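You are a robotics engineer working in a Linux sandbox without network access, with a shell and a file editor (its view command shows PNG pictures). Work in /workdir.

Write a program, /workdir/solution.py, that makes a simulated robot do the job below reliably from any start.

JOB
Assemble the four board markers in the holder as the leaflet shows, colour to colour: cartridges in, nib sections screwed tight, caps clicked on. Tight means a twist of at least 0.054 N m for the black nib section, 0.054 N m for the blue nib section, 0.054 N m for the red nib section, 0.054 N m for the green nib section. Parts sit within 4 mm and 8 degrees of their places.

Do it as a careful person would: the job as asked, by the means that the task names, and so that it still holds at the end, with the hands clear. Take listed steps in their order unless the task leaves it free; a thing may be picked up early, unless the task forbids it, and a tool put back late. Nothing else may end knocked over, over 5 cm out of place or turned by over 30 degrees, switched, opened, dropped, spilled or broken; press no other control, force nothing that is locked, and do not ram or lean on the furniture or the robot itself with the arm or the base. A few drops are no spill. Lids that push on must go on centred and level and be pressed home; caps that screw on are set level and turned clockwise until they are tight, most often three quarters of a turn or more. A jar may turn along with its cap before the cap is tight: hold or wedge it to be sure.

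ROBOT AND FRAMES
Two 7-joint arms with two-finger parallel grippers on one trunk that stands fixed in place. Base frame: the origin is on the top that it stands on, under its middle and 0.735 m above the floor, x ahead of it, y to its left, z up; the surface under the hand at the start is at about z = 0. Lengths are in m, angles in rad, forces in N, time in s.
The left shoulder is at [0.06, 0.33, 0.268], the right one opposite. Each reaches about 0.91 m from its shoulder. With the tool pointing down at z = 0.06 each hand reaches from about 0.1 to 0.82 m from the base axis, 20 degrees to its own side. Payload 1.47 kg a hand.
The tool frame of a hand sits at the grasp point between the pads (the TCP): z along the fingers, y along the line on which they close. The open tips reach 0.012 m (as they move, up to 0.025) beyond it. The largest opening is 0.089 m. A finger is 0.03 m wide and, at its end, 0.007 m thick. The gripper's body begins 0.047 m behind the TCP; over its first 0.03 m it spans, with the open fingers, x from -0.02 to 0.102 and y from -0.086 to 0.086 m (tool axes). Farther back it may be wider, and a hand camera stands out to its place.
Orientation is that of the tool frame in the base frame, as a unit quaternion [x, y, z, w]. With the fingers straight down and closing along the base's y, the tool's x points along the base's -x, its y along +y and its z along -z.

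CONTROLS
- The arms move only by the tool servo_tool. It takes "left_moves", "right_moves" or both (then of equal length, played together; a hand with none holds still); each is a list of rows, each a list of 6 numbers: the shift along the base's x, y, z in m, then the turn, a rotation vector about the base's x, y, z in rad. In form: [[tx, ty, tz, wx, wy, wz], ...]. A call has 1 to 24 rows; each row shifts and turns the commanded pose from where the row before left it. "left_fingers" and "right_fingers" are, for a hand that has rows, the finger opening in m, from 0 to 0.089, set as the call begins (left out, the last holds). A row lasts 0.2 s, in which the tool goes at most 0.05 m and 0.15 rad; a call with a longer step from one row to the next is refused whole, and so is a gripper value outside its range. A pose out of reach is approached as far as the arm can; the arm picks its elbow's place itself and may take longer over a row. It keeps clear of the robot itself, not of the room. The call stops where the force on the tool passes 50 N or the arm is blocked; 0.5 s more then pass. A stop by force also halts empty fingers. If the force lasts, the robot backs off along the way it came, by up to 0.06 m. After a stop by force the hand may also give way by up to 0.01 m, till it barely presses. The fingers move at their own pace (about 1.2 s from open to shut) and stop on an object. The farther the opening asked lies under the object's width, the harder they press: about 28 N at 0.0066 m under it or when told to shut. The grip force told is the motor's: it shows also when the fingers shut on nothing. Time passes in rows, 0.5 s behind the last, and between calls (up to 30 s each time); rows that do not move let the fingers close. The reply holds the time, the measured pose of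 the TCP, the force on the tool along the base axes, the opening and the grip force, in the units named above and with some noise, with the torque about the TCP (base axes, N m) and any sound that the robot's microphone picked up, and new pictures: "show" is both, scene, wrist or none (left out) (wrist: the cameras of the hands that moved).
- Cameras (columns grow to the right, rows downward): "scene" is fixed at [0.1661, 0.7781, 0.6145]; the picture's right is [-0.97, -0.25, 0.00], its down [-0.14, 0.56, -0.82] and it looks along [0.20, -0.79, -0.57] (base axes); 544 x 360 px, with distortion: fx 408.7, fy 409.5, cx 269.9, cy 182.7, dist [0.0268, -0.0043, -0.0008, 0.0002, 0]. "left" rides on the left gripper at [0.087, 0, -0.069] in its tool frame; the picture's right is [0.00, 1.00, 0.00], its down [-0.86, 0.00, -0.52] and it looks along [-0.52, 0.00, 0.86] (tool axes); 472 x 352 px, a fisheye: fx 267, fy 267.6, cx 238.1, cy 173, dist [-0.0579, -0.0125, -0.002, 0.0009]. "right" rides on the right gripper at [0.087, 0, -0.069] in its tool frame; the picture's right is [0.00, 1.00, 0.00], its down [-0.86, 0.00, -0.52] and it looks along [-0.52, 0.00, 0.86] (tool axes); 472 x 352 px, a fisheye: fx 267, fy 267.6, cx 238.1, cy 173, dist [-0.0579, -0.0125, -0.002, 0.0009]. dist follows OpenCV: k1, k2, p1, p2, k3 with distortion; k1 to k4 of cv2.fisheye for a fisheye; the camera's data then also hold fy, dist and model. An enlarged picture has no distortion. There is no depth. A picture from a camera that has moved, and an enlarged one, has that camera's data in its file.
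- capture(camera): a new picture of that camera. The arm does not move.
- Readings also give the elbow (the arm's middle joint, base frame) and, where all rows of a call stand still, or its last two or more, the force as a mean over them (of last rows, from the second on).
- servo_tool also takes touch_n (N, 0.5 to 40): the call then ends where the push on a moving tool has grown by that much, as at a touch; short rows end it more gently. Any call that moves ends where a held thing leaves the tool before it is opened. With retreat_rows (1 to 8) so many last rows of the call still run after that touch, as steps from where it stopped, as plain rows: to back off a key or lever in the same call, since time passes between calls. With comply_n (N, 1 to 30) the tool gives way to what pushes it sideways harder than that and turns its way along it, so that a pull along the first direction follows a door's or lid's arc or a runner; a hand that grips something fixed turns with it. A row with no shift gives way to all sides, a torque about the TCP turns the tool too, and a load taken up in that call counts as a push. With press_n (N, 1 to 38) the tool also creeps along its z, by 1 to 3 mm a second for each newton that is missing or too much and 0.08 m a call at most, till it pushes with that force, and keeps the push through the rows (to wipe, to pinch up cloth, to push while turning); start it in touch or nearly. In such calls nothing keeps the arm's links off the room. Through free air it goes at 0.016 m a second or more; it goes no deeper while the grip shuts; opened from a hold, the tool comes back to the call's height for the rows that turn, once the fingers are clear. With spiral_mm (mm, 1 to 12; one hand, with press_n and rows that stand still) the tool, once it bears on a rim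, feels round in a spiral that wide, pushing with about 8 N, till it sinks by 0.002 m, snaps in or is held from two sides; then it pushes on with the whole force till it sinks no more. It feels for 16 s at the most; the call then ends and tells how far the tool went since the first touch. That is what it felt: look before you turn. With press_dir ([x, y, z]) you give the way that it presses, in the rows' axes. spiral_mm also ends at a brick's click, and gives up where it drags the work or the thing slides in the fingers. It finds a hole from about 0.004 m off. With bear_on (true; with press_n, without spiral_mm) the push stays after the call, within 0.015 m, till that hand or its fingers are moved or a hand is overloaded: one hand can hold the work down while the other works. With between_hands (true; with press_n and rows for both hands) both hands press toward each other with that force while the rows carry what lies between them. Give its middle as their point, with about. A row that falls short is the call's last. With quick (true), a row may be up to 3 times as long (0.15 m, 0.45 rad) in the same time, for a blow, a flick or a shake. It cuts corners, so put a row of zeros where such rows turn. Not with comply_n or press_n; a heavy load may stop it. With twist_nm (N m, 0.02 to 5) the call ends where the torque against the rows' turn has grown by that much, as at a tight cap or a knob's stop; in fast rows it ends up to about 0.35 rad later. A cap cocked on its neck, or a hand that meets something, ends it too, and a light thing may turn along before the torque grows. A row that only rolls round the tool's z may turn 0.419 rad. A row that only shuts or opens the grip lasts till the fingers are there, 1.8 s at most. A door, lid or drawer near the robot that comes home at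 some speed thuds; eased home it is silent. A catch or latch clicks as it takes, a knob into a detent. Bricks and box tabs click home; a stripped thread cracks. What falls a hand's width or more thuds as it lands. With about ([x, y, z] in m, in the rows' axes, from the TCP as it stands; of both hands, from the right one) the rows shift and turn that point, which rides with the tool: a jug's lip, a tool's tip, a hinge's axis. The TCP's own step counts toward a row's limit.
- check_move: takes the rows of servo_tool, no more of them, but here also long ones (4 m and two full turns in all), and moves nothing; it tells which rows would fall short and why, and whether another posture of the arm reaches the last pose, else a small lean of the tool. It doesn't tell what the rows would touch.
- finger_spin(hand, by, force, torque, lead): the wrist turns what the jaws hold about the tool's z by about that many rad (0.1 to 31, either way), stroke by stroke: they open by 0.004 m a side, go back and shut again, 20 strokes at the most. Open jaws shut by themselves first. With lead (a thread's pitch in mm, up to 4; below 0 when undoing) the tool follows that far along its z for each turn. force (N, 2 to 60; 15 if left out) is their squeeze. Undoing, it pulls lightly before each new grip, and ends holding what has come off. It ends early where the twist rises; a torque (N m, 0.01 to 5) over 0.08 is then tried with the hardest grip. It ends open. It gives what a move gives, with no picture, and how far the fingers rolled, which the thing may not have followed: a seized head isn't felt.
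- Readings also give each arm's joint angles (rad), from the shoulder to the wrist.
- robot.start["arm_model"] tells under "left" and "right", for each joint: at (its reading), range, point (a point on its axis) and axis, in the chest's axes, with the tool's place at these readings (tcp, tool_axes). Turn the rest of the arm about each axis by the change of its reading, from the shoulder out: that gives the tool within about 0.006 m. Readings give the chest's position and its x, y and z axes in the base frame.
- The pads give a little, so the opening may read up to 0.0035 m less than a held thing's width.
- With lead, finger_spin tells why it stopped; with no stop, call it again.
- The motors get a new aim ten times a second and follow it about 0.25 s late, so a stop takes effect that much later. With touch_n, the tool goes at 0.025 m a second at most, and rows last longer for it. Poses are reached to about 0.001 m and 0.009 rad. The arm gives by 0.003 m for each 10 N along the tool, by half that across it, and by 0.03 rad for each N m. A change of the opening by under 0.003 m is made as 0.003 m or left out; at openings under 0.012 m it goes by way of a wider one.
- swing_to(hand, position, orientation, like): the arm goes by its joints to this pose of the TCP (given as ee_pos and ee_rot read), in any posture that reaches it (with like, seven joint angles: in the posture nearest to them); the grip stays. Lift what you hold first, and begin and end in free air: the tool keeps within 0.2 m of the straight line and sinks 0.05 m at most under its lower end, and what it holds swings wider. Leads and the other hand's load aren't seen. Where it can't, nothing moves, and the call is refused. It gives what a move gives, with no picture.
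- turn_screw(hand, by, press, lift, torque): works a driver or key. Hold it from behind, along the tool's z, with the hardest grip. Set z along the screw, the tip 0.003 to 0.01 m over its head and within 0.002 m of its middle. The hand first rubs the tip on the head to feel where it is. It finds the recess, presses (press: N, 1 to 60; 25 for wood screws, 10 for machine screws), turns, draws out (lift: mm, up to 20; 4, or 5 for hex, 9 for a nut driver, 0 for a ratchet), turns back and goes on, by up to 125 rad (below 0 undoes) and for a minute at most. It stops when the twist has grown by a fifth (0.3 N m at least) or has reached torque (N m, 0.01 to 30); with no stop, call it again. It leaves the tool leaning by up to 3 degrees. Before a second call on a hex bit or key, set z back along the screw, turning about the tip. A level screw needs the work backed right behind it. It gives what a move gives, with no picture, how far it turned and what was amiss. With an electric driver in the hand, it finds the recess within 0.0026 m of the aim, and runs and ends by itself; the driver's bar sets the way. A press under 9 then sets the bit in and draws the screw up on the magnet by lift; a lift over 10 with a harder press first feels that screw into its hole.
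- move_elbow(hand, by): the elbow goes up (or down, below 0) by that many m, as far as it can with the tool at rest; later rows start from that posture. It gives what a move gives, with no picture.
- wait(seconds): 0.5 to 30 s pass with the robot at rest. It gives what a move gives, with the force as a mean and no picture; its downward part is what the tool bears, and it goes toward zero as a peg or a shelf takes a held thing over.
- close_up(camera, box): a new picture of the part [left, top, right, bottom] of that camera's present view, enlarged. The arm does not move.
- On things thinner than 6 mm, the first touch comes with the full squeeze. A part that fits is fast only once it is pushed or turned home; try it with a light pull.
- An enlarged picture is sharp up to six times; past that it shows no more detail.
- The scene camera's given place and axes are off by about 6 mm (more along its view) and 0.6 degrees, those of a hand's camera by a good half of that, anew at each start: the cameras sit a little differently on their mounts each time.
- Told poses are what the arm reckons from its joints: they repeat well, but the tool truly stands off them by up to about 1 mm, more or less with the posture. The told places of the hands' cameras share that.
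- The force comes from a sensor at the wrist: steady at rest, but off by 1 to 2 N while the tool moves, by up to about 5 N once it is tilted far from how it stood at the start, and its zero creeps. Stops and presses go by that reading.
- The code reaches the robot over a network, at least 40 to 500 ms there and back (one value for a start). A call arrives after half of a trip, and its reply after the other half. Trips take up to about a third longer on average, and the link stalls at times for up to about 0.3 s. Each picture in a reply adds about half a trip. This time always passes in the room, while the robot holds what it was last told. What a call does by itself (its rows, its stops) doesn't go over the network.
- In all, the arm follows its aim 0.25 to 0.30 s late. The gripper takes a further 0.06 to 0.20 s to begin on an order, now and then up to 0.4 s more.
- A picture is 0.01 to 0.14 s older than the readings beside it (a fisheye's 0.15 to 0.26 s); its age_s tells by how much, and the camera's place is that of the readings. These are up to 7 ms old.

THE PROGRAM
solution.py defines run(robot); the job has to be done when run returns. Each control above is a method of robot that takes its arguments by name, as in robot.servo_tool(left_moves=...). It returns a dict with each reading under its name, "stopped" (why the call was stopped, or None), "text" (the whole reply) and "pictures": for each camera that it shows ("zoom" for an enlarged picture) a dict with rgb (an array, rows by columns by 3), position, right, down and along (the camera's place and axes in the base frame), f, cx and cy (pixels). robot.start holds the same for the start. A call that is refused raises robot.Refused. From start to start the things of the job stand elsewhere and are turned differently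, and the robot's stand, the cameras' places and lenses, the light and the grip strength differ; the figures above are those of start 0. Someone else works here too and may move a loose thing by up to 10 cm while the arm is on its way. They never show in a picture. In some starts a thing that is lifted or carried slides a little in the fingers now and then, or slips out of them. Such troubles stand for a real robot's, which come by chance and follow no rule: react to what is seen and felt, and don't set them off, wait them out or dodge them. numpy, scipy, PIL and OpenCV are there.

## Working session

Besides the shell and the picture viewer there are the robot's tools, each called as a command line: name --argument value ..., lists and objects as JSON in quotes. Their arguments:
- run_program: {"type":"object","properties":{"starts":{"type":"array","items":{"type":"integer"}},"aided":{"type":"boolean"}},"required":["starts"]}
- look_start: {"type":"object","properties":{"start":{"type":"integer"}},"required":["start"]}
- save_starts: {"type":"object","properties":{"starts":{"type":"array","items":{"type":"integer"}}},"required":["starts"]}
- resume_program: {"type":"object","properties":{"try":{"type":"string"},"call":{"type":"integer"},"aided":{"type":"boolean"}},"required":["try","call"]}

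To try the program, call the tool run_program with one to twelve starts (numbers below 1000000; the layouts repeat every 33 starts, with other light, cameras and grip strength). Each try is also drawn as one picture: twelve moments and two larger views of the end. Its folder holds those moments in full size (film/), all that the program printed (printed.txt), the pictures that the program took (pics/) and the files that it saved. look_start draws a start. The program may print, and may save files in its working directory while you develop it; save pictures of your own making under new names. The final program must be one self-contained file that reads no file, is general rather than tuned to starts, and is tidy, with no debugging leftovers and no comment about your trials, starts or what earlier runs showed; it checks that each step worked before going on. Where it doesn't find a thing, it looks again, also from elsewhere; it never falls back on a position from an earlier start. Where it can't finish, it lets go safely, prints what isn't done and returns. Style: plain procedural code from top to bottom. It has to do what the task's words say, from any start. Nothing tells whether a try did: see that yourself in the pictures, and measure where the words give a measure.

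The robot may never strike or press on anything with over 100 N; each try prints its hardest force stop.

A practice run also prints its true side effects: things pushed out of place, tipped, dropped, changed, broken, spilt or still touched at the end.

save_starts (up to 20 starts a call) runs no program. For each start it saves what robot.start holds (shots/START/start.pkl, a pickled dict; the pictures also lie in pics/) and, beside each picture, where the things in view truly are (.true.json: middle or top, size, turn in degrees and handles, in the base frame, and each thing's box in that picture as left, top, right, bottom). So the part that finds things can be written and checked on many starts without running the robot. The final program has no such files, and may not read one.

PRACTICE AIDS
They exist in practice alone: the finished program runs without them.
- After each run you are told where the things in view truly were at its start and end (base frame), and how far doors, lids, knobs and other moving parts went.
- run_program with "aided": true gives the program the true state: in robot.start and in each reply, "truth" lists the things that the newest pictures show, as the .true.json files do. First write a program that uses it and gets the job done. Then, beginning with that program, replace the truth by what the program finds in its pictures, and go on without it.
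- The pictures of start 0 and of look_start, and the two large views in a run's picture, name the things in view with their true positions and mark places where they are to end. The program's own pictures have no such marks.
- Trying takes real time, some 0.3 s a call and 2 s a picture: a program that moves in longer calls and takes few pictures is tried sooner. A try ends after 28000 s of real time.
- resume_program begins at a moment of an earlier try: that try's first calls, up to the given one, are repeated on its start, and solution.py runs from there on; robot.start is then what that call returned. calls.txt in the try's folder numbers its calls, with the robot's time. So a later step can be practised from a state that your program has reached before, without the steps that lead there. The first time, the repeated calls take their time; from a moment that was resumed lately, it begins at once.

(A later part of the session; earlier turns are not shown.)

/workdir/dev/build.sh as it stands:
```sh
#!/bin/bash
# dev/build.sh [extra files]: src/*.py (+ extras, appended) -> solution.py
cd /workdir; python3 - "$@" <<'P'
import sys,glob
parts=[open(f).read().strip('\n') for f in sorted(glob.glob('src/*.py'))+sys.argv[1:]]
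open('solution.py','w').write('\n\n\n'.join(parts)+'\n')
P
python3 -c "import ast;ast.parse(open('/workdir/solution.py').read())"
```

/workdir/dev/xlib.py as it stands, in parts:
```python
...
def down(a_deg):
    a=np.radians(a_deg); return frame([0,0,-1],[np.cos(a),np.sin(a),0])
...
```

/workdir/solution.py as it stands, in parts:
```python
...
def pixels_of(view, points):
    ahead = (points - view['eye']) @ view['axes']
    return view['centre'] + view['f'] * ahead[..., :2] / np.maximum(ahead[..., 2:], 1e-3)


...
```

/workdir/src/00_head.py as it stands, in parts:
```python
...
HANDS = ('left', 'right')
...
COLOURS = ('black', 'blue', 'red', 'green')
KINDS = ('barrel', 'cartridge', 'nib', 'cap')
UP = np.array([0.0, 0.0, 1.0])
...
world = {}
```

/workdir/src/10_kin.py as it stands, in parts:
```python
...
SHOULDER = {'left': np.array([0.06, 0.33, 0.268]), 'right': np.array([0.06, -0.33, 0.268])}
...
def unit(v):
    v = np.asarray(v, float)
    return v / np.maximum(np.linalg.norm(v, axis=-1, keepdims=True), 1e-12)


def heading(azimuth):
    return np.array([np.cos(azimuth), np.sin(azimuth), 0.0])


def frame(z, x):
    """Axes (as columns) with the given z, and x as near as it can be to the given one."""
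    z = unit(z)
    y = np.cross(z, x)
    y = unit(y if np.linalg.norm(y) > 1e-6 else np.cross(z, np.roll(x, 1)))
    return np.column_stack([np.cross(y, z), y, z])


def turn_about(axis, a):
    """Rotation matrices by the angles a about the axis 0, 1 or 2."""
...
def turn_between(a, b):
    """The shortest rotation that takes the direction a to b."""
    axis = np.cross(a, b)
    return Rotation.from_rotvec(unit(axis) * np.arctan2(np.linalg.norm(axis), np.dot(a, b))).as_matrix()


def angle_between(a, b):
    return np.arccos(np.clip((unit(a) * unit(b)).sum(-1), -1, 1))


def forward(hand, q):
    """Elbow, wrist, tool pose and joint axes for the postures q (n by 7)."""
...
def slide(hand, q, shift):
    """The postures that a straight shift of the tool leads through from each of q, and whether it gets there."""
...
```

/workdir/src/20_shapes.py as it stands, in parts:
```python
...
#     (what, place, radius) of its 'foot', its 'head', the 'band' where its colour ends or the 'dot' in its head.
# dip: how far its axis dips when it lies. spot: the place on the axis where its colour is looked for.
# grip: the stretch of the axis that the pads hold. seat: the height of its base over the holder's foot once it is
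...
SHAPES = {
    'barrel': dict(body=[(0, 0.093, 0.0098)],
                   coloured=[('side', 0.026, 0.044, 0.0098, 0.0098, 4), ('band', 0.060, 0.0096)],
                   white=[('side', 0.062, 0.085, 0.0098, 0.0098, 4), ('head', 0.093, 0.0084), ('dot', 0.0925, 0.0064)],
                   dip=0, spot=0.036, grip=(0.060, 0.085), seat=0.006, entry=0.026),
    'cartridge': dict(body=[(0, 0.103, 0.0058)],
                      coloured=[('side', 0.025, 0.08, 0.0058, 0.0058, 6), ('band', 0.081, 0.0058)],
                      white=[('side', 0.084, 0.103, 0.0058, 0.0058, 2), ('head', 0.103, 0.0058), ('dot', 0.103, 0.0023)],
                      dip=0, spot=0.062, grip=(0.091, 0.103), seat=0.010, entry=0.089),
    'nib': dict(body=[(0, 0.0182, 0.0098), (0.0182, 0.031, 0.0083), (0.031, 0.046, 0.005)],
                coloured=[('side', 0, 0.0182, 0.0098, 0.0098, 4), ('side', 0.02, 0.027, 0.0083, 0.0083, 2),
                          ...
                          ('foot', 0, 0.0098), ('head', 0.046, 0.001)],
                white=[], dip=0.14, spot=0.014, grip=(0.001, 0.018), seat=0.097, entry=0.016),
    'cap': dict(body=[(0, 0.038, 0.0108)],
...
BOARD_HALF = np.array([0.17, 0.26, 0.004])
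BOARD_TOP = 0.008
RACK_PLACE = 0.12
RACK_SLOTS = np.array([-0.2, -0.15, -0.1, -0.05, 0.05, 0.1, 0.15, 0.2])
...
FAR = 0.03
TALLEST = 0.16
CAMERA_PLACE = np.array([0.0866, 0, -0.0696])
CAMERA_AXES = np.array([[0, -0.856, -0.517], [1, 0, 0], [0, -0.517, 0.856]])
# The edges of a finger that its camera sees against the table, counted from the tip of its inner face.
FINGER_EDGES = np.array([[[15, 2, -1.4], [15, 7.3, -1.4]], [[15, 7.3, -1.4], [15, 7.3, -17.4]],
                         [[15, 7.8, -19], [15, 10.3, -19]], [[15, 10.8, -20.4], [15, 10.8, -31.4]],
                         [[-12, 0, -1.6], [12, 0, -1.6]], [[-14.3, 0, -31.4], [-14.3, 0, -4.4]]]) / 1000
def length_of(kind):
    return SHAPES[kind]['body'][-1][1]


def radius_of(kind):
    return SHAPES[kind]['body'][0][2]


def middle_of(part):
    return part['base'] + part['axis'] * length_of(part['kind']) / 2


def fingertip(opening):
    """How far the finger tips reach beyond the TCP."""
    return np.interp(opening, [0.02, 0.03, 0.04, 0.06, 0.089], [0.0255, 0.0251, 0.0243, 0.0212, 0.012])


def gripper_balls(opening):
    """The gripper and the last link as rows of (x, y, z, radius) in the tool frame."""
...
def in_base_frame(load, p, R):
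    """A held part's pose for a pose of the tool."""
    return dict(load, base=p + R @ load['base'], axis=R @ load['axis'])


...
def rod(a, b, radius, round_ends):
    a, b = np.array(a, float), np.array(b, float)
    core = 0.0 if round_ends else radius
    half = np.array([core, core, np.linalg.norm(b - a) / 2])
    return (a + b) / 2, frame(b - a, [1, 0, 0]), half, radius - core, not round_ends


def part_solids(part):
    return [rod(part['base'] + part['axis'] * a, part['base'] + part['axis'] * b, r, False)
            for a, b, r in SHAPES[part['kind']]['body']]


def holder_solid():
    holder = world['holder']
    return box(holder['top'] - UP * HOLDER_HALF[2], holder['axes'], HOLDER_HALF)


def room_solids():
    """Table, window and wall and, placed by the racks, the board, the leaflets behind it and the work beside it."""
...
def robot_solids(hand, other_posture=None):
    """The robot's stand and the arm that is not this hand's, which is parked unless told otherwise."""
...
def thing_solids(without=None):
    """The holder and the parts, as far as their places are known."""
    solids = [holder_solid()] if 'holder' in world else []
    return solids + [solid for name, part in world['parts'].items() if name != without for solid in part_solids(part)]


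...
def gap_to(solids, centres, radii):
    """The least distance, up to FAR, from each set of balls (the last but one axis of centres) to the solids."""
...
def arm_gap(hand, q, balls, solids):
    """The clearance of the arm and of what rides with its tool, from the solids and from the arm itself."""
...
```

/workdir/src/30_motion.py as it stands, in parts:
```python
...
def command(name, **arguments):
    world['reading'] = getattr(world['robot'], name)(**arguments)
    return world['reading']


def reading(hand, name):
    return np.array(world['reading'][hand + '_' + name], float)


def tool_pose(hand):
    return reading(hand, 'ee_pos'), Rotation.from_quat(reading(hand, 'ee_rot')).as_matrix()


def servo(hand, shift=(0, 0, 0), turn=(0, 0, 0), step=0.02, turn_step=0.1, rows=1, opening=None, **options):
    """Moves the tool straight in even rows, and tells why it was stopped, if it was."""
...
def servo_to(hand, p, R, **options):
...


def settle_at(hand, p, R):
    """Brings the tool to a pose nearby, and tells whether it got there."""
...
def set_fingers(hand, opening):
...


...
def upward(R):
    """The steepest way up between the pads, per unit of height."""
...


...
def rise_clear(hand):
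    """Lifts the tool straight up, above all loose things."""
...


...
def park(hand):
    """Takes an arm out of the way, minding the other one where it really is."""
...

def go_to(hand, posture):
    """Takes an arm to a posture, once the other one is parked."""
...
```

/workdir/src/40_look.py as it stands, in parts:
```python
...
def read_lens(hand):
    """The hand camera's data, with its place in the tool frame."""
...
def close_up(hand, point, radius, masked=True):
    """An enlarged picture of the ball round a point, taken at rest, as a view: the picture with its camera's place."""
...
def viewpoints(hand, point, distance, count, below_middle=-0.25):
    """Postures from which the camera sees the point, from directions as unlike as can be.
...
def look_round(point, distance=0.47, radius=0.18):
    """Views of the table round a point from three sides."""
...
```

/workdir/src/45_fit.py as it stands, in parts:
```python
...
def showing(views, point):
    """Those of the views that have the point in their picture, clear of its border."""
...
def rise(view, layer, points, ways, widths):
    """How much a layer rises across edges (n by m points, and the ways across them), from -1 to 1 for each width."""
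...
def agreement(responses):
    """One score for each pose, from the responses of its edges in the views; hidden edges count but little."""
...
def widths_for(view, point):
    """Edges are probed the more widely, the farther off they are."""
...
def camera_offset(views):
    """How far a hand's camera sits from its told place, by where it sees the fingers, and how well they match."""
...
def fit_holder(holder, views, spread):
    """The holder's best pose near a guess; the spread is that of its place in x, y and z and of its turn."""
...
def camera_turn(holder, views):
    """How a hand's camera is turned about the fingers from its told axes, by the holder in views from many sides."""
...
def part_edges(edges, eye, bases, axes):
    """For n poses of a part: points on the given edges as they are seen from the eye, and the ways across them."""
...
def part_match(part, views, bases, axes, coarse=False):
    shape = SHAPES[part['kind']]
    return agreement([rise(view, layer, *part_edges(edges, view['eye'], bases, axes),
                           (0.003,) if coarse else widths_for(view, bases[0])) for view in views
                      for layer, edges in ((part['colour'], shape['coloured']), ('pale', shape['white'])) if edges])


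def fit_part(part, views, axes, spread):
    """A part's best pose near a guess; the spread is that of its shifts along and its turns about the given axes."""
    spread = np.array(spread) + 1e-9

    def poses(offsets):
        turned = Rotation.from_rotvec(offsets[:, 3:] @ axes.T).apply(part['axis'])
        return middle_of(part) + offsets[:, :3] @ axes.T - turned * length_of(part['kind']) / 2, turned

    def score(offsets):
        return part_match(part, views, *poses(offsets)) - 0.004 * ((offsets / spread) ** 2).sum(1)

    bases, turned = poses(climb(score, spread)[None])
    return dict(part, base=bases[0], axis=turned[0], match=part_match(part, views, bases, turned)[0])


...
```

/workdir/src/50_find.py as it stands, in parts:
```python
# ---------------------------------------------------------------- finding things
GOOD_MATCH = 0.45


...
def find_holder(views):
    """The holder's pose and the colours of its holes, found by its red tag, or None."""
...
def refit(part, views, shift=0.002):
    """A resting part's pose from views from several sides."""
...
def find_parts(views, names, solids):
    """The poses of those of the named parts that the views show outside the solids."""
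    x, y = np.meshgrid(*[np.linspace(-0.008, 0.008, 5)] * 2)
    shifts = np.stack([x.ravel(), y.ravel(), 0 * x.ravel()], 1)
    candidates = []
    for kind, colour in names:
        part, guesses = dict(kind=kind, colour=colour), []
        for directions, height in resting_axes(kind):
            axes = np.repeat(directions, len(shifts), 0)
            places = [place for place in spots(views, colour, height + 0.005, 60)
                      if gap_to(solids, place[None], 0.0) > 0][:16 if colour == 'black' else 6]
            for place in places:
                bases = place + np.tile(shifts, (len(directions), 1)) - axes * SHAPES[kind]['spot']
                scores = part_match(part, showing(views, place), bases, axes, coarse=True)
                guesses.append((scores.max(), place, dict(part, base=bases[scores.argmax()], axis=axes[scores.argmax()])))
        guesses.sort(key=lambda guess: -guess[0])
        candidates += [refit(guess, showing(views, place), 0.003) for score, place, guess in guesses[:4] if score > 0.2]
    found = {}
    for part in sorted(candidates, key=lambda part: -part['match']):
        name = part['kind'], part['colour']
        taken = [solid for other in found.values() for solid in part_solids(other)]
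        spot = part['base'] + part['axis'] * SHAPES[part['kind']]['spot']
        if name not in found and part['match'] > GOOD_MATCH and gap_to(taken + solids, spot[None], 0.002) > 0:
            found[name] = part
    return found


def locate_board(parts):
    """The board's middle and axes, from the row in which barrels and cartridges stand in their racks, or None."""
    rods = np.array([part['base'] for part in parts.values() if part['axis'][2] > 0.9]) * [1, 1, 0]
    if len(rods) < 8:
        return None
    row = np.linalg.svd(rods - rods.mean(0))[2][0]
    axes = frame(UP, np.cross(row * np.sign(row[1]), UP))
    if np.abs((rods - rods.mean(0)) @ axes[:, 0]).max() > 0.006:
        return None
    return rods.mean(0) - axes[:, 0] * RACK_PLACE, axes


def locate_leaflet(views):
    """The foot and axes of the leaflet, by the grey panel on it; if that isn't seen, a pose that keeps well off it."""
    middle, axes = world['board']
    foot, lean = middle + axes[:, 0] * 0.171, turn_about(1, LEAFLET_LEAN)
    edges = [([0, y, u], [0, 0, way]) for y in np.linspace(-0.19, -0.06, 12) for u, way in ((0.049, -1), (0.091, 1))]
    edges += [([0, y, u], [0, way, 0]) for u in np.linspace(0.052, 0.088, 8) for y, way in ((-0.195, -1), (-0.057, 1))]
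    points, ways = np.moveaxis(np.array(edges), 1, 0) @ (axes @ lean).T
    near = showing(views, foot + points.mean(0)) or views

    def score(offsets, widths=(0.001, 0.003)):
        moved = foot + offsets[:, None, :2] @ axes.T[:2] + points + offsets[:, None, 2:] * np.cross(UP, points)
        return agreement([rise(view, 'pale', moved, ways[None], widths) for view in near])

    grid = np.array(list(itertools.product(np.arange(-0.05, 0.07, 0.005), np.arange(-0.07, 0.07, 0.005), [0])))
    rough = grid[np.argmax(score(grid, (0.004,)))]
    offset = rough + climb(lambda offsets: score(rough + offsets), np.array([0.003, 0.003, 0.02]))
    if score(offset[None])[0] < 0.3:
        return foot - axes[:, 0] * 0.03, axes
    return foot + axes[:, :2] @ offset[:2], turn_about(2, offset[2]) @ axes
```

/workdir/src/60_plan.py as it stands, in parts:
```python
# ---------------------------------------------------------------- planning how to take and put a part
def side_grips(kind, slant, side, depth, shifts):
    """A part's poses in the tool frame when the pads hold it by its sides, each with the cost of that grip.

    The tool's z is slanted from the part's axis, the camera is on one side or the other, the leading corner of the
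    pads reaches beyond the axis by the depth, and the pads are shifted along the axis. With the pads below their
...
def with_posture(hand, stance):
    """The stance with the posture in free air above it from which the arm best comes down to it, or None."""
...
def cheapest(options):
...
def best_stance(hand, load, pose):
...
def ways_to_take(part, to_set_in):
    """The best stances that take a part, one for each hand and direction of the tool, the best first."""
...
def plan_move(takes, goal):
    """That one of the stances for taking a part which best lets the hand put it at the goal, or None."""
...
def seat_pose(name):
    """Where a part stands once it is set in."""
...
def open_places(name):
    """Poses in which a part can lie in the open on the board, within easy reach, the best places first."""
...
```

```bash
cd /workdir; python3 - <<'E'
def sub(f,a,b,n=1):
    s=open(f).read(); assert a in s,(f,a); open(f,'w').write(s.replace(a,b,n))
f='src/45_fit.py'
sub(f,'''def fit_part(part, views, axes, spread):
    """A part's best pose near a guess; the spread is that of its shifts along and its turns about the given axes."""
    spread = np.array(spread) + 1e-9

    def poses(offsets):
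        turned = Rotation.from_rotvec(offsets[:, 3:] @ axes.T).apply(part['axis'])
        return middle_of(part) + offsets[:, :3] @ axes.T - turned * length_of(part['kind']) / 2, turned
''','''def fit_part(part, views, axes, spread, pivot=None):
    """A part's best pose near a guess; the spread is that of its shifts along and its turns about the given axes.

    It turns about its middle, or about the place on its axis that the pivot gives.
    """
    spread, pivot = np.array(spread) + 1e-9, length_of(part['kind']) / 2 if pivot is None else pivot

    def poses(offsets):
        turned = Rotation.from_rotvec(offsets[:, 3:] @ axes.T).apply(part['axis'])
        return part['base'] + offsets[:, :3] @ axes.T + (part['axis'] - turned) * pivot, turned
''')
sub(f,'''    shape = SHAPES[part['kind']]
    return agreement([rise(view, layer, *part_edges(edges, view['eye'], bases, axes),
                           (0.003,) if coarse else widths_for(view, bases[0])) for view in views
                      for layer, edges in ((part['colour'], shape['coloured']), ('pale', shape['white'])) if edges])
''','''    shape = SHAPES[part['kind']]
    coloured = shape['coloured'] + (shape['lower'] if 'width' in part else [])
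    return agreement([rise(view, layer, *part_edges(edges, view['eye'], bases, axes),
                           (0.003,) if coarse else widths_for(view, bases[0])) for view in views
                      for layer, edges in ((part['colour'], coloured), ('pale', shape['white'])) if edges])
''')
f='src/20_shapes.py'
sub(f,"('dot', 0.0925, 0.0064)],\n","('dot', 0.0925, 0.0064)],\n                   lower=[('side', 0.002, 0.026, 0.0098, 0.0098, 6), ('foot', 0, 0.0098)],\n")
sub(f,"('dot', 0.103, 0.0023)],\n","('dot', 0.103, 0.0023)],\n                      lower=[('side', 0.002, 0.025, 0.0058, 0.0058, 6), ('foot', 0, 0.0058)],\n")
sub(f,"white=[], dip","white=[], lower=[], dip",2)
sub(f,"# dip: how","# lower: those of its coloured edges that a rack hides, which count only while it is held.\n# dip: how")
sub(f,"TALLEST = 0.16\n","TALLEST = 0.16\nNIB_SHOULDER = 0.0182\nTHREAD_DEPTH = 0.006\nTHREAD_PITCH = 0.002\nCLICK_DEPTH = 0.002\n")
f='src/50_find.py'
s=open(f).read()
s=s.replace("GOOD_MATCH = 0.45","GOOD_MATCH = 0.45\nFAIR_MATCH = 0.3")
s=s.replace("part['match'] > GOOD_MATCH and gap_to(taken","part['match'] > FAIR_MATCH and gap_to(taken")
a=s.index('def locate_board'); b=s.index('def locate_leaflet')
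s=s[:a]+'''def locate_board(parts):
    """The board's middle and axes, from the row in which barrels and cartridges stand in their racks, or None."""
    rods = np.array([part['base'] * [1, 1, 0] for part in parts.values() if part['axis'][2] > 0.9])
    board, most = None, 5
    for (left, right), slot in itertools.product(itertools.permutations(rods, 2), RACK_SLOTS):
        if left[1] - right[1] > 0.24:
            axes = frame(UP, np.cross(left - right, UP))
            apart = rods[:, None] - left - np.outer(RACK_SLOTS - slot, axes[:, 1])
            misses = np.linalg.norm(apart, axis=2)
            count = np.maximum(0, 1 - (misses / 0.006) ** 2).sum()
            if count > most:
                board, most = (left + apart[misses < 0.006].mean(0) - axes @ [RACK_PLACE, slot, 0], axes), count
    return board


def at_rest(part):
    """A loose part's pose with the height and slope that the board or the table gives it, where that is plain."""
    kind, (middle, axes) = part['kind'], world['board']
    lying, dip = abs(part['axis'][2]) < 0.7, SHAPES[kind]['dip']
    ends = part['base'] + np.outer([0, 0.8 * length_of(kind)], part['axis'])
    outside = (np.abs((ends - middle) @ axes) - BOARD_HALF)[:, :2].max(1)
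    if outside.max() > -0.002 and outside.min() < 0.011:
        return part
    axis = unit(part['axis'] * [1, 1, 0]) * np.cos(dip) - UP * np.sin(dip) if lying else UP * np.sign(part['axis'][2])
    base = middle_of(part) - axis * length_of(kind) / 2
    height = BOARD_TOP * (outside.max() < 0) + (radius_of(kind) if lying else length_of(kind) * (axis[2] < 0))
    return dict(part, axis=axis, base=np.r_[base[:2], height]) if abs(base[2] - height) < 0.004 else part


'''+s[b:]
open(f,'w').write(s)
E
cat > src/55_search.py <<'E'
# ---------------------------------------------------------------- searching the table
SURVEYS = ([(0.44, -0.03), (0.16, -0.03), (0.16, 0.25), (0.44, 0.25), (0.44, 0.53), (0.16, 0.53)],
           [(0.25, 0.68), (0.47, 0.66), (0.5, 0.39), (0.3, 0.39), (0.06, 0.16), (0.3, 0.11), (0.5, 0.11), (0.33, -0.17)])


def calibrate(hand):
    """Measures where the hand's camera really sits, by its own fingers against the table."""
    set_fingers(hand, 0.04)
    for ahead in (0.3, 0.22, 0.38):
        views = []
        for posture in viewpoints(hand, np.array([ahead, SHOULDER[hand][1] * 0.35, 0]), 0.45, 2, 0.12):
            if go_to(hand, posture):
                p, R = tool_pose(hand)
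                views.append(close_up(hand, p + R @ [0.01, 0, 0.015], 0.04, masked=False))
        offset, match = camera_offset(views) if views else (None, 0)
        if match > 0.6:
            world['lens'][hand]['eye'] = CAMERA_PLACE + offset
            return True
    return False


def aim_cameras(views):
    """Corrects the cameras' axes, in the views as well, by the holder as they show it from several sides."""
    for hand in HANDS:
        own = [view for view in views if view['hand'] == hand]
        near, lens = showing(own, world['holder']['top']), world['lens'][hand]
        if len(near) > 2:
            turn = camera_turn(world['holder'], near)
            lens.update(eye=turn @ lens['eye'], axes=turn @ lens['axes'])
            for view in own:
                view.update(eye=view['p'] + view['R'] @ lens['eye'], axes=view['R'] @ lens['axes'])


def survey(places):
    return [view for x, y in places for view in look_round(np.array([x, y, 0.02]))]


def note_holder(holder):
    """Takes over a new pose of the holder; what is set in it goes along."""
    world['holder'] = holder
    for name, part in world['parts'].items():
        if 'sunk' in part:
            note_seated(name, part['sunk'])


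def note_seated(name, sunk=0.0):
    seat = seat_pose(name)
    world['parts'][name] = dict(seat, base=seat['base'] - UP * sunk, sunk=sunk)


def look_for_holder():
    """Finds the holder anew, first round its last place and then everywhere."""
    views = look_round(world['holder']['top'], 0.45, 0.2)
    for places in SURVEYS + ([],):
        holder = find_holder(views) if len(views) > 1 else None
        if holder:
            if np.linalg.norm(holder['top'] - world['holder']['top']) > 0.02:
                views += look_round(holder['top'], 0.4, 0.13)
            note_holder(fit_holder(holder, showing(views, holder['top']) or views, (0.001, 0.001, 0.001, 0.005)))
            return True
        views += survey(places)
    return False


def confirm(part):
    """Looks closely at what seems to be a loose part, and notes it if it is."""
    views = look_round(middle_of(part), 0.34, 0.07)
    if len(views) > 1:
        part = refit(part, views)
    if part['match'] < (GOOD_MATCH if length_of(part['kind']) < 0.05 else 0.36):
        return False
    world['parts'][part['kind'], part['colour']] = at_rest(part)
    return True


def note_parts(names, views):
    """Notes those of the parts that the views show and a close look confirms; tells whether all are now known."""
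    mistaken = []
    for _ in range(3):
        missing = [name for name in names if name not in world['parts']]
        found = find_parts(views, missing, room_solids() + robot_solids('left') + thing_solids() + mistaken)
        wrong = [part for part in found.values() if not confirm(part)]
        if not wrong:
            break
        mistaken += [solid for part in wrong for solid in part_solids(part)]
    return all(name in world['parts'] for name in names)


def look_for(name, place):
    """Finds a part anew, first round the place where it was last and then everywhere."""
    world['parts'].pop(name, None)
    if note_parts([name], look_round(np.r_[place[:2], 0.02], 0.42, 0.17)):
        return True
    return any(note_parts([name], survey(places)) for places in SURVEYS)


def take_stock():
    """Finds the holder, the board, the leaflet and all parts; tells whether it did."""
    names, views = list(itertools.product(KINDS, COLOURS)), []
    for places in SURVEYS:
        views += survey(places)
        if 'holder' not in world:
            holder = find_holder(views)
            if not holder:
                continue
            world['holder'] = holder
            views += look_round(holder['top'], 0.36, 0.11)
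            aim_cameras(views)
            world['holder'] = fit_holder(holder, showing(views, holder['top']), (0.001, 0.001, 0.001, 0.005))
        if 'board' not in world:
            rods = find_parts(views, names[:8], robot_solids('left') + [holder_solid()])
            board = locate_board(rods)
            if not board:
                continue
            world['board'] = board
            world['leaflet'] = locate_leaflet(views)
            slots = board[0] + np.array([[RACK_PLACE, slot, 0] for slot in RACK_SLOTS]) @ board[1].T
            world['parts'] = {name: at_rest(rod) for name, rod in rods.items() if rod['axis'][2] > 0.9
                              and np.linalg.norm(slots - rod['base'] * [1, 1, 0], axis=1).min() < 0.005}
        if note_parts(names[:8], views) & note_parts(names[8:], views):
            return True
    return False
E
cat > src/70_handle.py <<'E'
# ---------------------------------------------------------------- taking and putting
def feel_to(hand, p, R, force=5, step=0.005):
    """Goes straight to a pose unless something is touched on the way, and tells how far off it ended."""
    servo_to(hand, p, R, step=step, touch_n=force)
    return np.linalg.norm(tool_pose(hand)[0] - p)


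def still_held(hand):
    """Whether the hand has its load; a lost one is struck from what is held."""
    load = world['held'][hand]
    if load and abs(reading(hand, 'grip_width') - load['width']) > 0.004:
        world['held'][hand] = None
    return bool(world['held'][hand])


def let_go(hand, opening):
    set_fingers(hand, opening)
    world['held'][hand] = None
    rise_clear(hand)


def see_again(hand, part):
    """A loose part's exact place as the hand sees it from just above, or None if it isn't there."""
    views = [close_up(hand, part['base'] + part['axis'] * SHAPES[part['kind']]['spot'] * 1.5, 0.05)]
    for shift, turn in ((0.003, 0.1), (0.001, 0.03)):
        part = fit_part(part, views, np.eye(3), (shift, shift, 0, 0, 0, turn))
    return part if part['match'] > FAIR_MATCH else None


def take(stance):
    """Takes a part up into free air. Tells 'held', or that it is 'gone' from its place, or that the hand is 'blocked'."""
    hand, load, p, R = (stance[key] for key in ('hand', 'load', 'p', 'R'))
    name = load['kind'], load['colour']
    set_fingers(hand, stance['opening'])
    if not go_to(hand, stance['above']):
        return 'blocked'
    hover = upward(R) * 0.05
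    if feel_to(hand, p + hover, R) > 0.005:
        return 'blocked'
    before, part = world['parts'][name], see_again(hand, world['parts'][name])
    if not part:
        return 'gone'
    world['parts'][name] = part
    R = turn_about(2, np.arcsin(np.cross(before['axis'], part['axis'])[2])) @ R
    p = part['base'] - R @ load['base']
    if np.linalg.norm(p - stance['p']) > 0.006 or not settle_at(hand, p + hover, R):
        return 'blocked'
    if feel_to(hand, p + hover / 2, R, 3) > 0.003 or not settle_at(hand, p + hover / 2, R):
        return 'blocked'
    if feel_to(hand, p, R, 3, 0.003) > 0.0025:
        return 'blocked'
    set_fingers(hand, 0)
    p, R = tool_pose(hand)
    base = (part['base'] - p) @ R
    world['held'][hand] = dict(load, base=np.array([base[0], load['base'][1], base[2]]))
    if still_held(hand):
        servo(hand, upward(R) * 0.025, step=0.008)
        rise_clear(hand)
    if not still_held(hand):
        set_fingers(hand, stance['opening'])
        return 'gone'
    del world['parts'][name]
    return 'held'


def fit_in_hand(load, view):
    """The load's pose in the tool frame by the view: it may have slid along its axis and swung between the pads."""
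    p, R = view['p'], view['R']
    part = in_base_frame(load, p, R)
    pivot = (np.array([0, 0, fingertip(load['width']) - 0.008]) - load['base']) @ load['axis']
    for spread in ((0.0003, 0.0005, 0.003, 0.04, 0.004, 0), (0.0003, 0.0003, 0.001, 0.015, 0.004, 0)):
        part = fit_part(part, [view], frame(part['axis'], R[:, 1]), spread, pivot)
    if part['match'] < FAIR_MATCH:
        return load
    return dict(load, base=(part['base'] - p) @ R, axis=part['axis'] @ R)


def fit_target(name, view):
    """Where a part's seat is by the view of what it goes into or onto, or None if the view doesn't show that."""
    kind, colour = name
    seat = seat_pose(name)['base']
    if kind == 'barrel':
        holder = fit_holder(world['holder'], [view], (0.002, 0.002, 1e-6, 0.01))
        top, match = holder['top'] + holder['axes'][:, 0] * holder['holes'][colour], holder['match']
    else:
        below = world['parts']['nib' if kind == 'cap' else 'barrel', colour]
        sight = frame(middle_of(below) - view['eye'], view['R'][:, 1])
        below = fit_part(below, [view], sight, (0.002, 0.002, 0, 0, 0, 0.01))
        top, match = below['base'] + below['axis'] * length_of(below['kind']), below['match']
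    return np.r_[top[:2], seat[2]] if match > FAIR_MATCH else None


def lower_in(hand, seat, R):
    """Lowers the load to its seat, feeling for the opening if it meets a rim; tells whether it stands there."""
    load = world['held'][hand]
    entry, p = SHAPES[load['kind']]['entry'], seat - R @ load['base']
    if not settle_at(hand, p + UP * (entry + 0.008), R):
        return False
    for _ in range(3):
        height = tool_pose(hand)[0][2] - p[2]
        touched = servo(hand, -UP * (height + 0.006), step=0.002, touch_n=2)
        height = tool_pose(hand)[0][2] - p[2]
        if not (touched and still_held(hand)) or height > entry + 0.006:
            return False
        if height < 0.004:
            return True
        servo(hand, rows=4, press_n=4, spiral_mm=5, press_dir=[0, 0, -1])
        if tool_pose(hand)[0][2] - p[2] < 0.004:
            return still_held(hand)
        if tool_pose(hand)[0][2] - p[2] > height - 0.002:
            return False
    return False


def set_in(hand):
    """Sets the held part in its place in the holder and lets go of it; tells whether it did."""
    name = world['held'][hand]['kind'], world['held'][hand]['colour']
    holder_checked = False
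    for attempt in range(5):
        stance = best_stance(hand, world['held'][hand], seat_pose(name))
        if not (stance and go_to(hand, stance['above']) and still_held(hand)):
            return False
        hover, seat = UP * (SHAPES[name[0]]['entry'] + 0.022), None
        if feel_to(hand, stance['p'] + hover, stance['R']) < 0.005 and still_held(hand):
            view = close_up(hand, seat_pose(name)['base'] + hover, 0.08)
            load = world['held'][hand] = fit_in_hand(world['held'][hand], view)
            seat = fit_target(name, view)
            if seat is None and holder_checked:
                seat = seat_pose(name)['base']
            R = turn_between(stance['R'] @ load['axis'], UP) @ stance['R']
            if seat is not None and angle_between(R[:, 2], stance['R'][:, 2]) < 0.15 and lower_in(hand, seat, R):
                let_go(hand, stance['opening'])
                note_seated(name)
                return True
        rise_clear(hand)
        if not still_held(hand):
            return False
        if seat is None or attempt == 2:
            holder_checked = look_for_holder()
    return False


def lay_down(hand, goals):
    """Lays the held part down in the first of the poses that the hand can reach, and lets go of it there."""
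    for goal in goals:
        stance = best_stance(hand, world['held'][hand], goal)
        if stance and go_to(hand, stance['above']) and still_held(hand):
            feel_to(hand, stance['p'] + UP * 0.01, stance['R'])
            feel_to(hand, stance['p'] - UP * 0.004, stance['R'], 2, 0.002)
            if tool_pose(hand)[0][2] < stance['p'][2] + 0.012:
                let_go(hand, stance['opening'])
                return
            rise_clear(hand)
        if not still_held(hand):
            return


def good_places(take):
    """Open places where a part, taken so, can be laid down such that it can then be set in with ease."""
    name, found = (take['load']['kind'], take['load']['colour']), []
    for goal in open_places(name):
        if len(found) < 2 and best_stance(take['hand'], take['load'], goal):
            plan = plan_move(ways_to_take(goal, True), seat_pose(name))
            if plan and plan['cost'] < EASY:
                found.append(goal)
    return found


def bring_in(name):
    """Takes a part to its place in the holder, by way of an open place if it lies badly; tells whether it is there."""
    for _ in range(8):
        part = world['parts'][name]
        stance, goals = plan_move(ways_to_take(part, True), seat_pose(name)), []
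        if not stance or stance['cost'] > EASY:
            for other in ways_to_take(part, False)[:3]:
                goals = good_places(other) if not stance or other['cost'] < stance['cost'] - 7 else []
                if goals:
                    stance = other
                    break
        if not stance:
            return False
        hand, place = stance['hand'], middle_of(part)
        outcome = take(stance)
        if outcome == 'held':
            if not goals and set_in(hand):
                return True
            if still_held(hand):
                lay_down(hand, goals + open_places(name))
            if still_held(hand):
                return False
            place = tool_pose(hand)[0]
        rise_clear(hand)
        if not look_for(name, place):
            return False
    return False
E
cat > src/80_top.py <<'E'
# ---------------------------------------------------------------- working on a marker from above
def stance_on_top(part, opening):
    """The best stance with the fingers straight down over a seated part, with the rolls that are free there."""
    load = dict(part, base=UP * (fingertip(opening) + NIB_SHOULDER), axis=-UP)
    options = []
    for hand, azimuth in itertools.product(HANDS, np.arange(8) * np.pi / 4):
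        R = frame(-UP, heading(azimuth))
        stance = with_posture(hand, dict(load=load, p=part['base'] - R @ load['base'], R=R, opening=opening, cost=0))
        if stance:
            low = slide(hand, stance['above'][None], stance['p'] - forward(hand, stance['above'])['p'][0])[0][-1, 0]
            rolls = np.linspace(-4, 4, 81)
            q = low + np.outer(rolls * np.sign(forward(hand, low)['axes'][0, 6, 2]), np.eye(7)[6])
            solids = room_solids() + robot_solids(hand)
            free = (np.abs(q[:, 6]) < 2.1) & (arm_gap(hand, q, gripper_balls(opening), solids) > 0.015)
            if free[40]:
                stretch = rolls[ndimage.label(free)[0] == ndimage.label(free)[0][40]]
                options.append(dict(stance, rolls=(stretch[0], stretch[-1]),
                                    cost=stance['cost'] - 0.5 * np.ptp(stretch) + 0.2 * abs(stretch.mean())))
    return cheapest(options)


def roll_to(stance, roll, p, **options):
    """Takes the tool to a place, and rolls it the direct way to an angle that is counted from the stance."""
    here, R = tool_pose(stance['hand'])
    now = np.arctan2(*(R @ stance['R'].T)[[1, 0], 0])
    now += 2 * np.pi * np.round((np.mean(stance['rolls']) - now) / (2 * np.pi))
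    lean = Rotation.from_matrix(turn_between(R[:, 2], -UP)).as_rotvec()
    servo(stance['hand'], p - here, UP * (roll - now), turn_step=0.14 if np.linalg.norm(p - here) > 0.003 else 0.4, **options)
    return settle_at(stance['hand'], p, turn_about(2, roll) @ stance['R'])


def look_down_on(stance, part):
    """A seated part's pose as the hand sees it from above in two rolls, or None if it isn't there."""
    hover, middle = stance['p'] + UP * 0.055, np.mean(stance['rolls'])
    if feel_to(stance['hand'], hover, tool_pose(stance['hand'])[1]) > 0.005:
        return None
    views = []
    for roll in np.clip([middle - 1.1, middle + 1.1], *stance['rolls']):
        roll_to(stance, roll, hover)
        views.append(close_up(stance['hand'], middle_of(part), 0.04))
    for shift, turn in ((0.002, 0.03), (0.0007, 0.015)):
        part = fit_part(part, views, np.eye(3), (shift, shift, shift, turn, turn, 0))
    return part if part['match'] > FAIR_MATCH else None


def come_over(name, opening):
    """Brings a hand over a seated part; returns its stance and the part's exact pose, or None if it isn't there."""
    for attempt in range(2):
        stance = stance_on_top(world['parts'][name], opening)
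        if stance:
            set_fingers(stance['hand'], opening)
            part = go_to(stance['hand'], stance['above']) and look_down_on(stance, world['parts'][name])
            if part:
                return stance, part
            rise_clear(stance['hand'])
        if attempt == 0:
            look_for_holder()
    return None


def bear_down(hand, p, force):
    """Builds up or eases off a push on what is under the tool, and keeps the tool over the place meanwhile."""
    start = reading(hand, 'ft_force')[2]
    for push in np.linspace(start, force, int(abs(force - start) / 9) + 2)[1:].tolist() + [force]:
        servo(hand, (p - tool_pose(hand)[0]) * [1, 1, 0], rows=4, press_n=max(push, 1))


def stroke(stance, p, angle, force, **options):
    """Grips the nib section and turns it, clockwise for an angle above zero, while pressing it down.

    The push keeps the barrel from turning along. Tells whether the turn was stopped.
    """
    hand, middle = stance['hand'], np.mean(stance['rolls'])
    roll_to(stance, middle + angle / 2, p)
    set_fingers(hand, 0.008)
    bear_down(hand, p, force)
    stopped = servo(hand, turn=-UP * angle, press_n=force, **options)
    bear_down(hand, p, 1)
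    set_fingers(hand, stance['opening'])
    return stopped


def screw_tight(name):
    """Screws a seated nib section down until the twist is reached. Tells 'done', 'failed' or that it is 'gone'."""
    found = come_over(name, 0.028)
    if not found:
        return 'gone'
    stance, nib = found
    hand, sweep = stance['hand'], np.ptp(stance['rolls'])
    tight = seat_pose(name)['base'][2] - THREAD_DEPTH
    for _ in range(3):
        top = nib['base'] + nib['axis'] * NIB_SHOULDER + UP * (fingertip(0) + 0.002)
        depth = max(nib['base'][2] - tight, 0)
        settle_at(hand, top + UP * 0.035, tool_pose(hand)[1])
        if feel_to(hand, top, tool_pose(hand)[1], 3) > 0.003:
            break
        gained = 0
        while gained < depth + 0.001:
            stroke(stance, top - UP * min(gained, depth), sweep, 14 if gained else 6, turn_step=0.25)
            gained += 0.93 * THREAD_PITCH * sweep / (2 * np.pi)
        stops = 0
        for _ in range(5):
            if stops < 2:
                stops += bool(stroke(stance, top - UP * depth, min(sweep, 1.5), 32, turn_step=0.07, twist_nm=TWIST))
        nib = look_down_on(stance, world['parts'][name])
        if not nib:
            break
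        if stops == 2 and nib['base'][2] < tight + 0.002:
            rise_clear(hand)
            note_seated(name, THREAD_DEPTH)
            return 'done'
    rise_clear(hand)
    return 'failed'


def click_on(name):
    """Presses a seated cap home with the shut fingers. Tells 'done', 'failed' or that it is 'gone'."""
    found = come_over(name, 0.028)
    if not found:
        return 'gone'
    stance, cap = found
    hand, R = stance['hand'], tool_pose(stance['hand'])[1]
    top = cap['base'] + cap['axis'] * length_of('cap') + UP * fingertip(0)
    set_fingers(hand, 0)
    world['heard'] = ''
    if settle_at(hand, top + UP * 0.008, R):
        feel_to(hand, top - UP * 0.004, R, 2, 0.002)
        for force in (16, 30):
            if 'snap' not in world['heard']:
                bear_down(hand, top, force)
        bear_down(hand, top, 1)
    servo(hand, UP * 0.02)
    set_fingers(hand, stance['opening'])
    cap = look_down_on(stance, cap)
    rise_clear(hand)
    home = seat_pose(name)['base'][2] - CLICK_DEPTH
    if cap and cap['base'][2] < home + (0.003 if 'snap' in world['heard'] else 0.001):
        note_seated(name, CLICK_DEPTH)
        return 'done'
    return 'failed' if cap else 'gone'
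E
cat > src/90_job.py <<'E'
# ---------------------------------------------------------------- the job
def fit_in(name):
    """Brings one part in and, if it is a nib section or a cap, fastens it; tells whether that worked."""
    fasten = {'nib': screw_tight, 'cap': click_on}.get(name[0])
    for _ in range(3):
        if 'sunk' not in world['parts'][name] and not bring_in(name):
            return False
        outcome = fasten(name) if fasten else 'done'
        if outcome == 'done':
            return True
        if outcome == 'gone' and not look_for(name, world['parts'][name]['base']):
            return False
    return False


def assemble():
    """Does the steps in the leaflet's order, and returns those that are not done."""
    steps = list(itertools.product(KINDS, COLOURS))
    for hand in HANDS:
        servo(hand, UP * max(0.001, 0.34 - tool_pose(hand)[0][2]), step=0.04)
    if calibrate('right') and calibrate('left') and take_stock():
        while steps and fit_in(steps[0]):
            steps.pop(0)
    return steps


def run(robot):
    world.update(robot=robot, reading=robot.start, heard='', parts={}, held=dict.fromkeys(HANDS),
                 chance=np.random.default_rng(0))
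    world['lens'] = {hand: read_lens(hand) for hand in HANDS}
    undone = assemble()
    for hand in HANDS:
        rise_clear(hand)
        park(hand)
    if undone:
        print('Not done:', ', '.join(f'{colour} {kind}' for kind, colour in undone))
    else:
        print('All four markers are assembled.')
E
python3 - <<'E'
def sub(f,a,b,n=1):
    s=open(f).read(); assert a in s,(f,a); open(f,'w').write(s.replace(a,b,n))
sub('/workdir/src/30_motion.py',"""(**arguments)
    return world['reading']""","""(**arguments)
    world['heard'] += ''.join(line for line in world['reading']['text'].splitlines() if 'heard' in line)
    return world['reading']""")
sub('/workdir/src/60_plan.py',"put a part\n","put a part\nEASY = 13.5\n\n\n")
sub('/workdir/src/80_top.py',"from above\n","from above\nTWIST = 0.09\n\n\n")
sub('/workdir/src/80_top.py',"    lean = Rotation.from_matrix(turn_between(R[:, 2], -UP)).as_rotvec()\n","")
E
grep -rh -i "heard" runs/0*/printed.txt | cut -c1-200 | head -3; head -c 600 runs/025_start1/calls.txt; python3 -c "
import json;d=json.load(open('/workdir/shots/1/pics/000_scene.true.json'));print(d if isinstance(d,dict) else d[:2])" 2>&1 | cut -c1-700
```

```text
     heard: snap
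1 3.2 s servo_tool
2 6.1 s servo_tool
3 6.1 s capture
4 6.2 s close_up
5 6.3 s close_up
6 8.0 s servo_tool
7 9.6 s servo_tool
8 10.4 s servo_tool
9 12.1 s servo_tool
10 12.9 s servo_tool
11 14.3 s servo_tool
12 15.1 s servo_tool
13 16.6 s servo_tool
14 17.4 s servo_tool
15 18.3 s servo_tool
16 19.1 s servo_tool
17 20.6 s servo_tool
18 21.4 s servo_tool
19 22.8 s servo_tool
20 23.6 s servo_tool
21 25.1 s servo_tool
22 25.9 s servo_tool
23 27.6 s servo_tool
24 28.4 s servo_tool
25 29.7 s servo_tool
26 30.5 s servo_tool
27 31.9 s servo_tool
28 33.7 s servo_tool
29 33.8 s capture
30 35.3 s servo_t{'time_s': 0.0, 'things': [{'name': 'marker holder', 'centre': [0.367, 0.075, 0.024], 'size': [0.21, 0.064, 0.032], 'yaw': -90.0, 'tilt': 0, 'foot_top_z': [0.008, 0.04], 'box': [270, 185, 322, 233]}, {'name': 'black barrel', 'centre': [0.487, 0.215, 0.055], 'size': [0.02, 0.02, 0.093], 'yaw': -90.0, 'tilt': 0, 'foot_top_z': [0.008, 0.101], 'box': [233, 189, 242, 216]}, {'name': 'black ink cartridge', 'centre': [0.487, 0.015, 0.06], 'size': [0.012, 0.012, 0.103], 'yaw': -90.0, 'tilt': 0, 'foot_top_z': [0.008, 0.111], 'box': [281, 161, 284, 188]}, {'name': 'blue barrel', 'centre': [0.487, 0.315, 0.055], 'size': [0.02, 0.02, 0.093], 'yaw': -90.0, 'tilt': 0, 'foot_top_z': [0.008, 0.101], 'box': 
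```

```bash
cd /workdir; cat > dev/trace.py <<'E'
# ---- development tracing (not part of the final program)
import pickle, time, traceback, base64, zlib
np.set_printoptions(precision=4, suppress=True, linewidth=200)
_T = dict(n=0, truth={}, t=0, depth=0, tiles=[], log=[], t0=time.time(), last=None)
_TN = {'barrel': 'barrel', 'cartridge': 'ink cartridge', 'nib': 'nib section', 'cap': 'marker cap'}
def _say(*a): print(f"[{_T['n']} {_T['t']:.0f}s]" + ' ' * _T['depth'], *a, flush=True)
def _mm(v): return '(' + ' '.join(f'{x*1e3:.1f}' for x in v) + ')'
class _Proxy:
    def __init__(s, r): s.r = r; s.start = r.start; s.Refused = r.Refused
    def __getattr__(s, k):
        def f(**a):
            try: r = getattr(s.r, k)(**a)
            except s.Refused as e:
                _T['n'] += 1; _say('REFUSED', k, str(e)[:200]); raise
            _T['n'] += 1; _T['t'] = r.get('t', _T['t'])
            if k == 'close_up': _T['truth'] = {t['name']: t for t in r.get('truth', [])}
            ex = [l for l in r['text'].split('\n') if l and not l.startswith(('left_', 'right_', 'chest', 't:', 'left joints', 'right joints', 'stopped in row'))] if k != 'close_up' else []
            h = a.get('hand') or ('left' if 'left_moves' in a else 'right')
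            if k != 'close_up':
                rows = a.get(h + '_moves')
                _T['log'].append(f"{_T['n']} {_T['t']:.1f} {k} {h} " + (f"{len(rows)}x{_mm(np.sum(rows, 0)[:3])}{np.sum(rows, 0)[3:].round(2)} " if rows else '')
                    + str({x: y for x, y in a.items() if 'moves' not in x and x not in ('hand', 'position', 'orientation', 'like')})
                    + f" -> {_mm(r[h + '_ee_pos'])} F{r[h + '_ft_force']} T{r[h + '_wrist_torque'][2]} w{r[h + '_grip_width']} q{np.round(r[h + '_joint angles'], 2).tolist()} {r['stopped'] or ''} {ex or ''}")
            if r.get('stopped') and 'touch_n' not in a and 'twist_nm' not in a and 'spiral_mm' not in a or ex or 'spiral_mm' in a: _say('  !', k, (r['stopped'] or '')[:110], ' | '.join(ex)[:200])
            return r
        return f
def _err(part):
    t = _T['truth'].get(part['colour'] + ' ' + _TN[part['kind']])
    return f"err{_mm(middle_of(part) - t['centre'])} tilt{t['tilt']}" if t else ''
def _tile(view, parts, label):
    im = ((view['rgb'] / 255.) ** .75 * 255).astype('uint8').copy()
    for part in parts:
        sh = SHAPES[part['kind']]
        P, _ = part_edges(sh['coloured'] + sh['white'] + (sh['lower'] if 'width' in part else []), view['eye'], part['base'][None], part['axis'][None])
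        for a in pixels_of(view, P[0]): cv2.circle(im, tuple(np.clip(a, -999, 999).round().astype(int).tolist()), 1, (255, 255, 0), -1)
    im = cv2.resize(im, (320, 320), interpolation=cv2.INTER_AREA); cv2.putText(im, f"{_T['n']} {label}", (3, 14), 0, .45, (255, 0, 255), 1)
    _T['tiles'].append(im)
def _wrap(name, before=None, after=None):
    f = globals()[name]
    def g(*a, **k):
        if before: before(*a, **k)
        _T['depth'] += 1
        try: r = f(*a, **k)
        finally: _T['depth'] -= 1
        if after: after(r, *a, **k)
        return r
    globals()[name] = g
def _state():
    return {k: v for k, v in world.items() if k not in ('robot', 'reading')}
def _check(*a):
    _T.setdefault('states', {})[_T['n']] = pickle.dumps(_state())
def _st(P):
    l = P['load']; return f"{P['hand']} b{np.degrees(np.arctan2(l['axis'][0], -l['axis'][2])):.0f}{'E' if l['axis'][1] else ''} open+{(P['opening'] - l['width']) * 1e3:.0f} roll{P['R'][2, 1]:.1f} grip{l['cost']:.1f} cost{P['cost']:.1f}"
_fp = fit_part
def fit_part(*a, **k):
    _T['last'] = _fp(*a, **k); _T['views'] = a[1]; return _T['last']
def _keep(tag): _T.setdefault('kept', []).append((_T['n'], tag, _T['last'], [{k: v for k, v in w.items() if k not in COLOURS + ('light', 'pale')} for w in _T['views']], _T['truth']))
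_wrap('calibrate', after=lambda r, h: _say('calibrate', h, r, _mm(world['lens'][h]['eye'] - CAMERA_PLACE)))
_wrap('take_stock', after=lambda r: _say('stock', r, 'holder', world.get('holder', {}).get('match'), 'missing', [n for n in itertools.product(KINDS, COLOURS) if n not in world['parts']], [round(float(p['match']), 2) for p in world['parts'].values()]))
_wrap('confirm', after=lambda r, p: (_say('confirm', p['colour'], p['kind'], r, f"{p['match']:.2f}->{_T['last']['match']:.2f}", _mm(middle_of(_T['last'])), _err(_T['last'])), r or _tile(_T['views'][0], [_T['last']], 'rejected')))
_wrap('fit_in', before=lambda n: (_check(), _say('==', *n)), after=lambda r, n: r or _say('FAILED', *n))
_wrap('take', before=lambda s: _say('take', _st(s)), after=lambda r, s: r == 'held' or _say('TAKE', r))
_wrap('see_again', after=lambda r, h, p: (_say('see', f"{_T['last']['match']:.2f}", 'moved', _mm(middle_of(_T['last']) - middle_of(p)), _err(_T['last'])), _tile(_T['views'][0], [_T['last']], 'see'), _keep('see')))
def _fih(r, l, v):
    _T['hand'] = _T['last']; _keep('hand')
    _say('in hand', f"{_T['last']['match']:.2f}", 'base', _mm(r['base'] - l['base']), f"turn {np.cross(l['axis'], r['axis'])[1]:.3f}", _err(_T['last']))
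_wrap('fit_in_hand', after=_fih)
_wrap('fit_target', after=lambda r, n, v: (_say('target', '' if n[0] == 'barrel' else f"{_T['last']['match']:.2f} " + _err(_T['last']), None if r is None else _mm(r - seat_pose(n)['base'])), _tile(v, [_T['hand'], _T['last']], 'aim'), _keep('target')))
_wrap('lower_in', after=lambda r, h, s, R: _say('lower_in' if r else 'LOWER_IN FAILED', _mm(in_base_frame(world['held'][h], *tool_pose(h))['base'] - s) if world['held'][h] else 'lost'))
_wrap('look_down_on', after=lambda r, s, p: (_say('top', f"{_T['last']['match']:.2f}", _mm(_T['last']['base'] - seat_pose((p['kind'], p['colour']))['base']), _T['last']['axis'][:2].round(3), _err(_T['last']), 'rolls', np.round(s['rolls'], 1), s['hand']), _tile(_T['views'][0], [_T['last']], 'top'), _keep('top')))
_wrap('look_for', before=lambda n, p: _say('LOOK_FOR', *n), after=lambda r, n, p: r or _say('NOT FOUND'))
_wrap('look_for_holder', before=lambda: _say('LOOK_FOR_HOLDER', _mm(world['holder']['top'])), after=lambda r: _say('holder', r, _mm(world['holder']['top'])))
_wrap('lay_down', before=lambda h, g: _say('LAY_DOWN'))
_wrap('travel', after=lambda r, *a: r or _say('TRAVEL FAILED'))
_wrap('screw_tight', before=_check, after=lambda r, n: _say('screw', r))
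_wrap('click_on', before=_check, after=lambda r, n: _say('click', r))
_wrap('stroke', after=lambda r, s, p, a, f, **k: f > 20 and _say('stroke', f, 'stopped' if r else 'free'))
def _dump():
    open('log.txt', 'w').write('\n'.join(_T['log']) + '\n')
    pickle.dump(_T.get('states'), open('states.pkl', 'wb'))
    if KEEP: pickle.dump(_T.get('kept'), open('kept.pkl', 'wb'))
    t = _T['tiles']
    for i in range(0, len(t), 20):
        s = t[i:i + 20]; s = s + [s[0] * 0] * (-len(s) % 5)
        cv2.imwrite(f'sheet{i // 20}.jpg', np.vstack([np.hstack(s[j:j + 5]) for j in range(0, len(s), 5)])[:, :, ::-1])
    _say('real', round(time.time() - _T['t0']))
KEEP = True
RESUME = None
_run = run
def run(robot):
    try:
        if RESUME:
            _T['n'] = RESUME[0]; world.update(pickle.loads(zlib.decompress(base64.b64decode(RESUME[1]))), robot=_Proxy(robot), reading=robot.start)
            resumed()
        else: _run(_Proxy(robot))
    except Exception: traceback.print_exc(file=__import__('sys').stdout)
    _dump()
def resumed():
    for n in itertools.product(KINDS, COLOURS):
        done = world['parts'][n].get('sunk')
        if (done is None or n[0] in ('nib', 'cap') and not done) and not fit_in(n): break
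E
cat > dev/resume.sh <<'E'
#!/bin/bash
# dev/resume.sh runs/NNN_startS call [extra.py]: builds solution.py to resume from a saved state
cd /workdir; python3 - "$1" "$2" <<'P'
import sys,pickle,zlib,base64
S=pickle.load(open(sys.argv[1]+'/states.pkl','rb')); n=int(sys.argv[2]); assert n in S,list(S)
open('tmp/res.py','w').write(f"RESUME = ({n}, {base64.b64encode(zlib.compress(S[n])).decode()!r})\n")
P
dev/build.sh dev/trace.py tmp/res.py $3
E
chmod +x dev/resume.sh; dev/build.sh dev/trace.py
```

```text
(no output)
```

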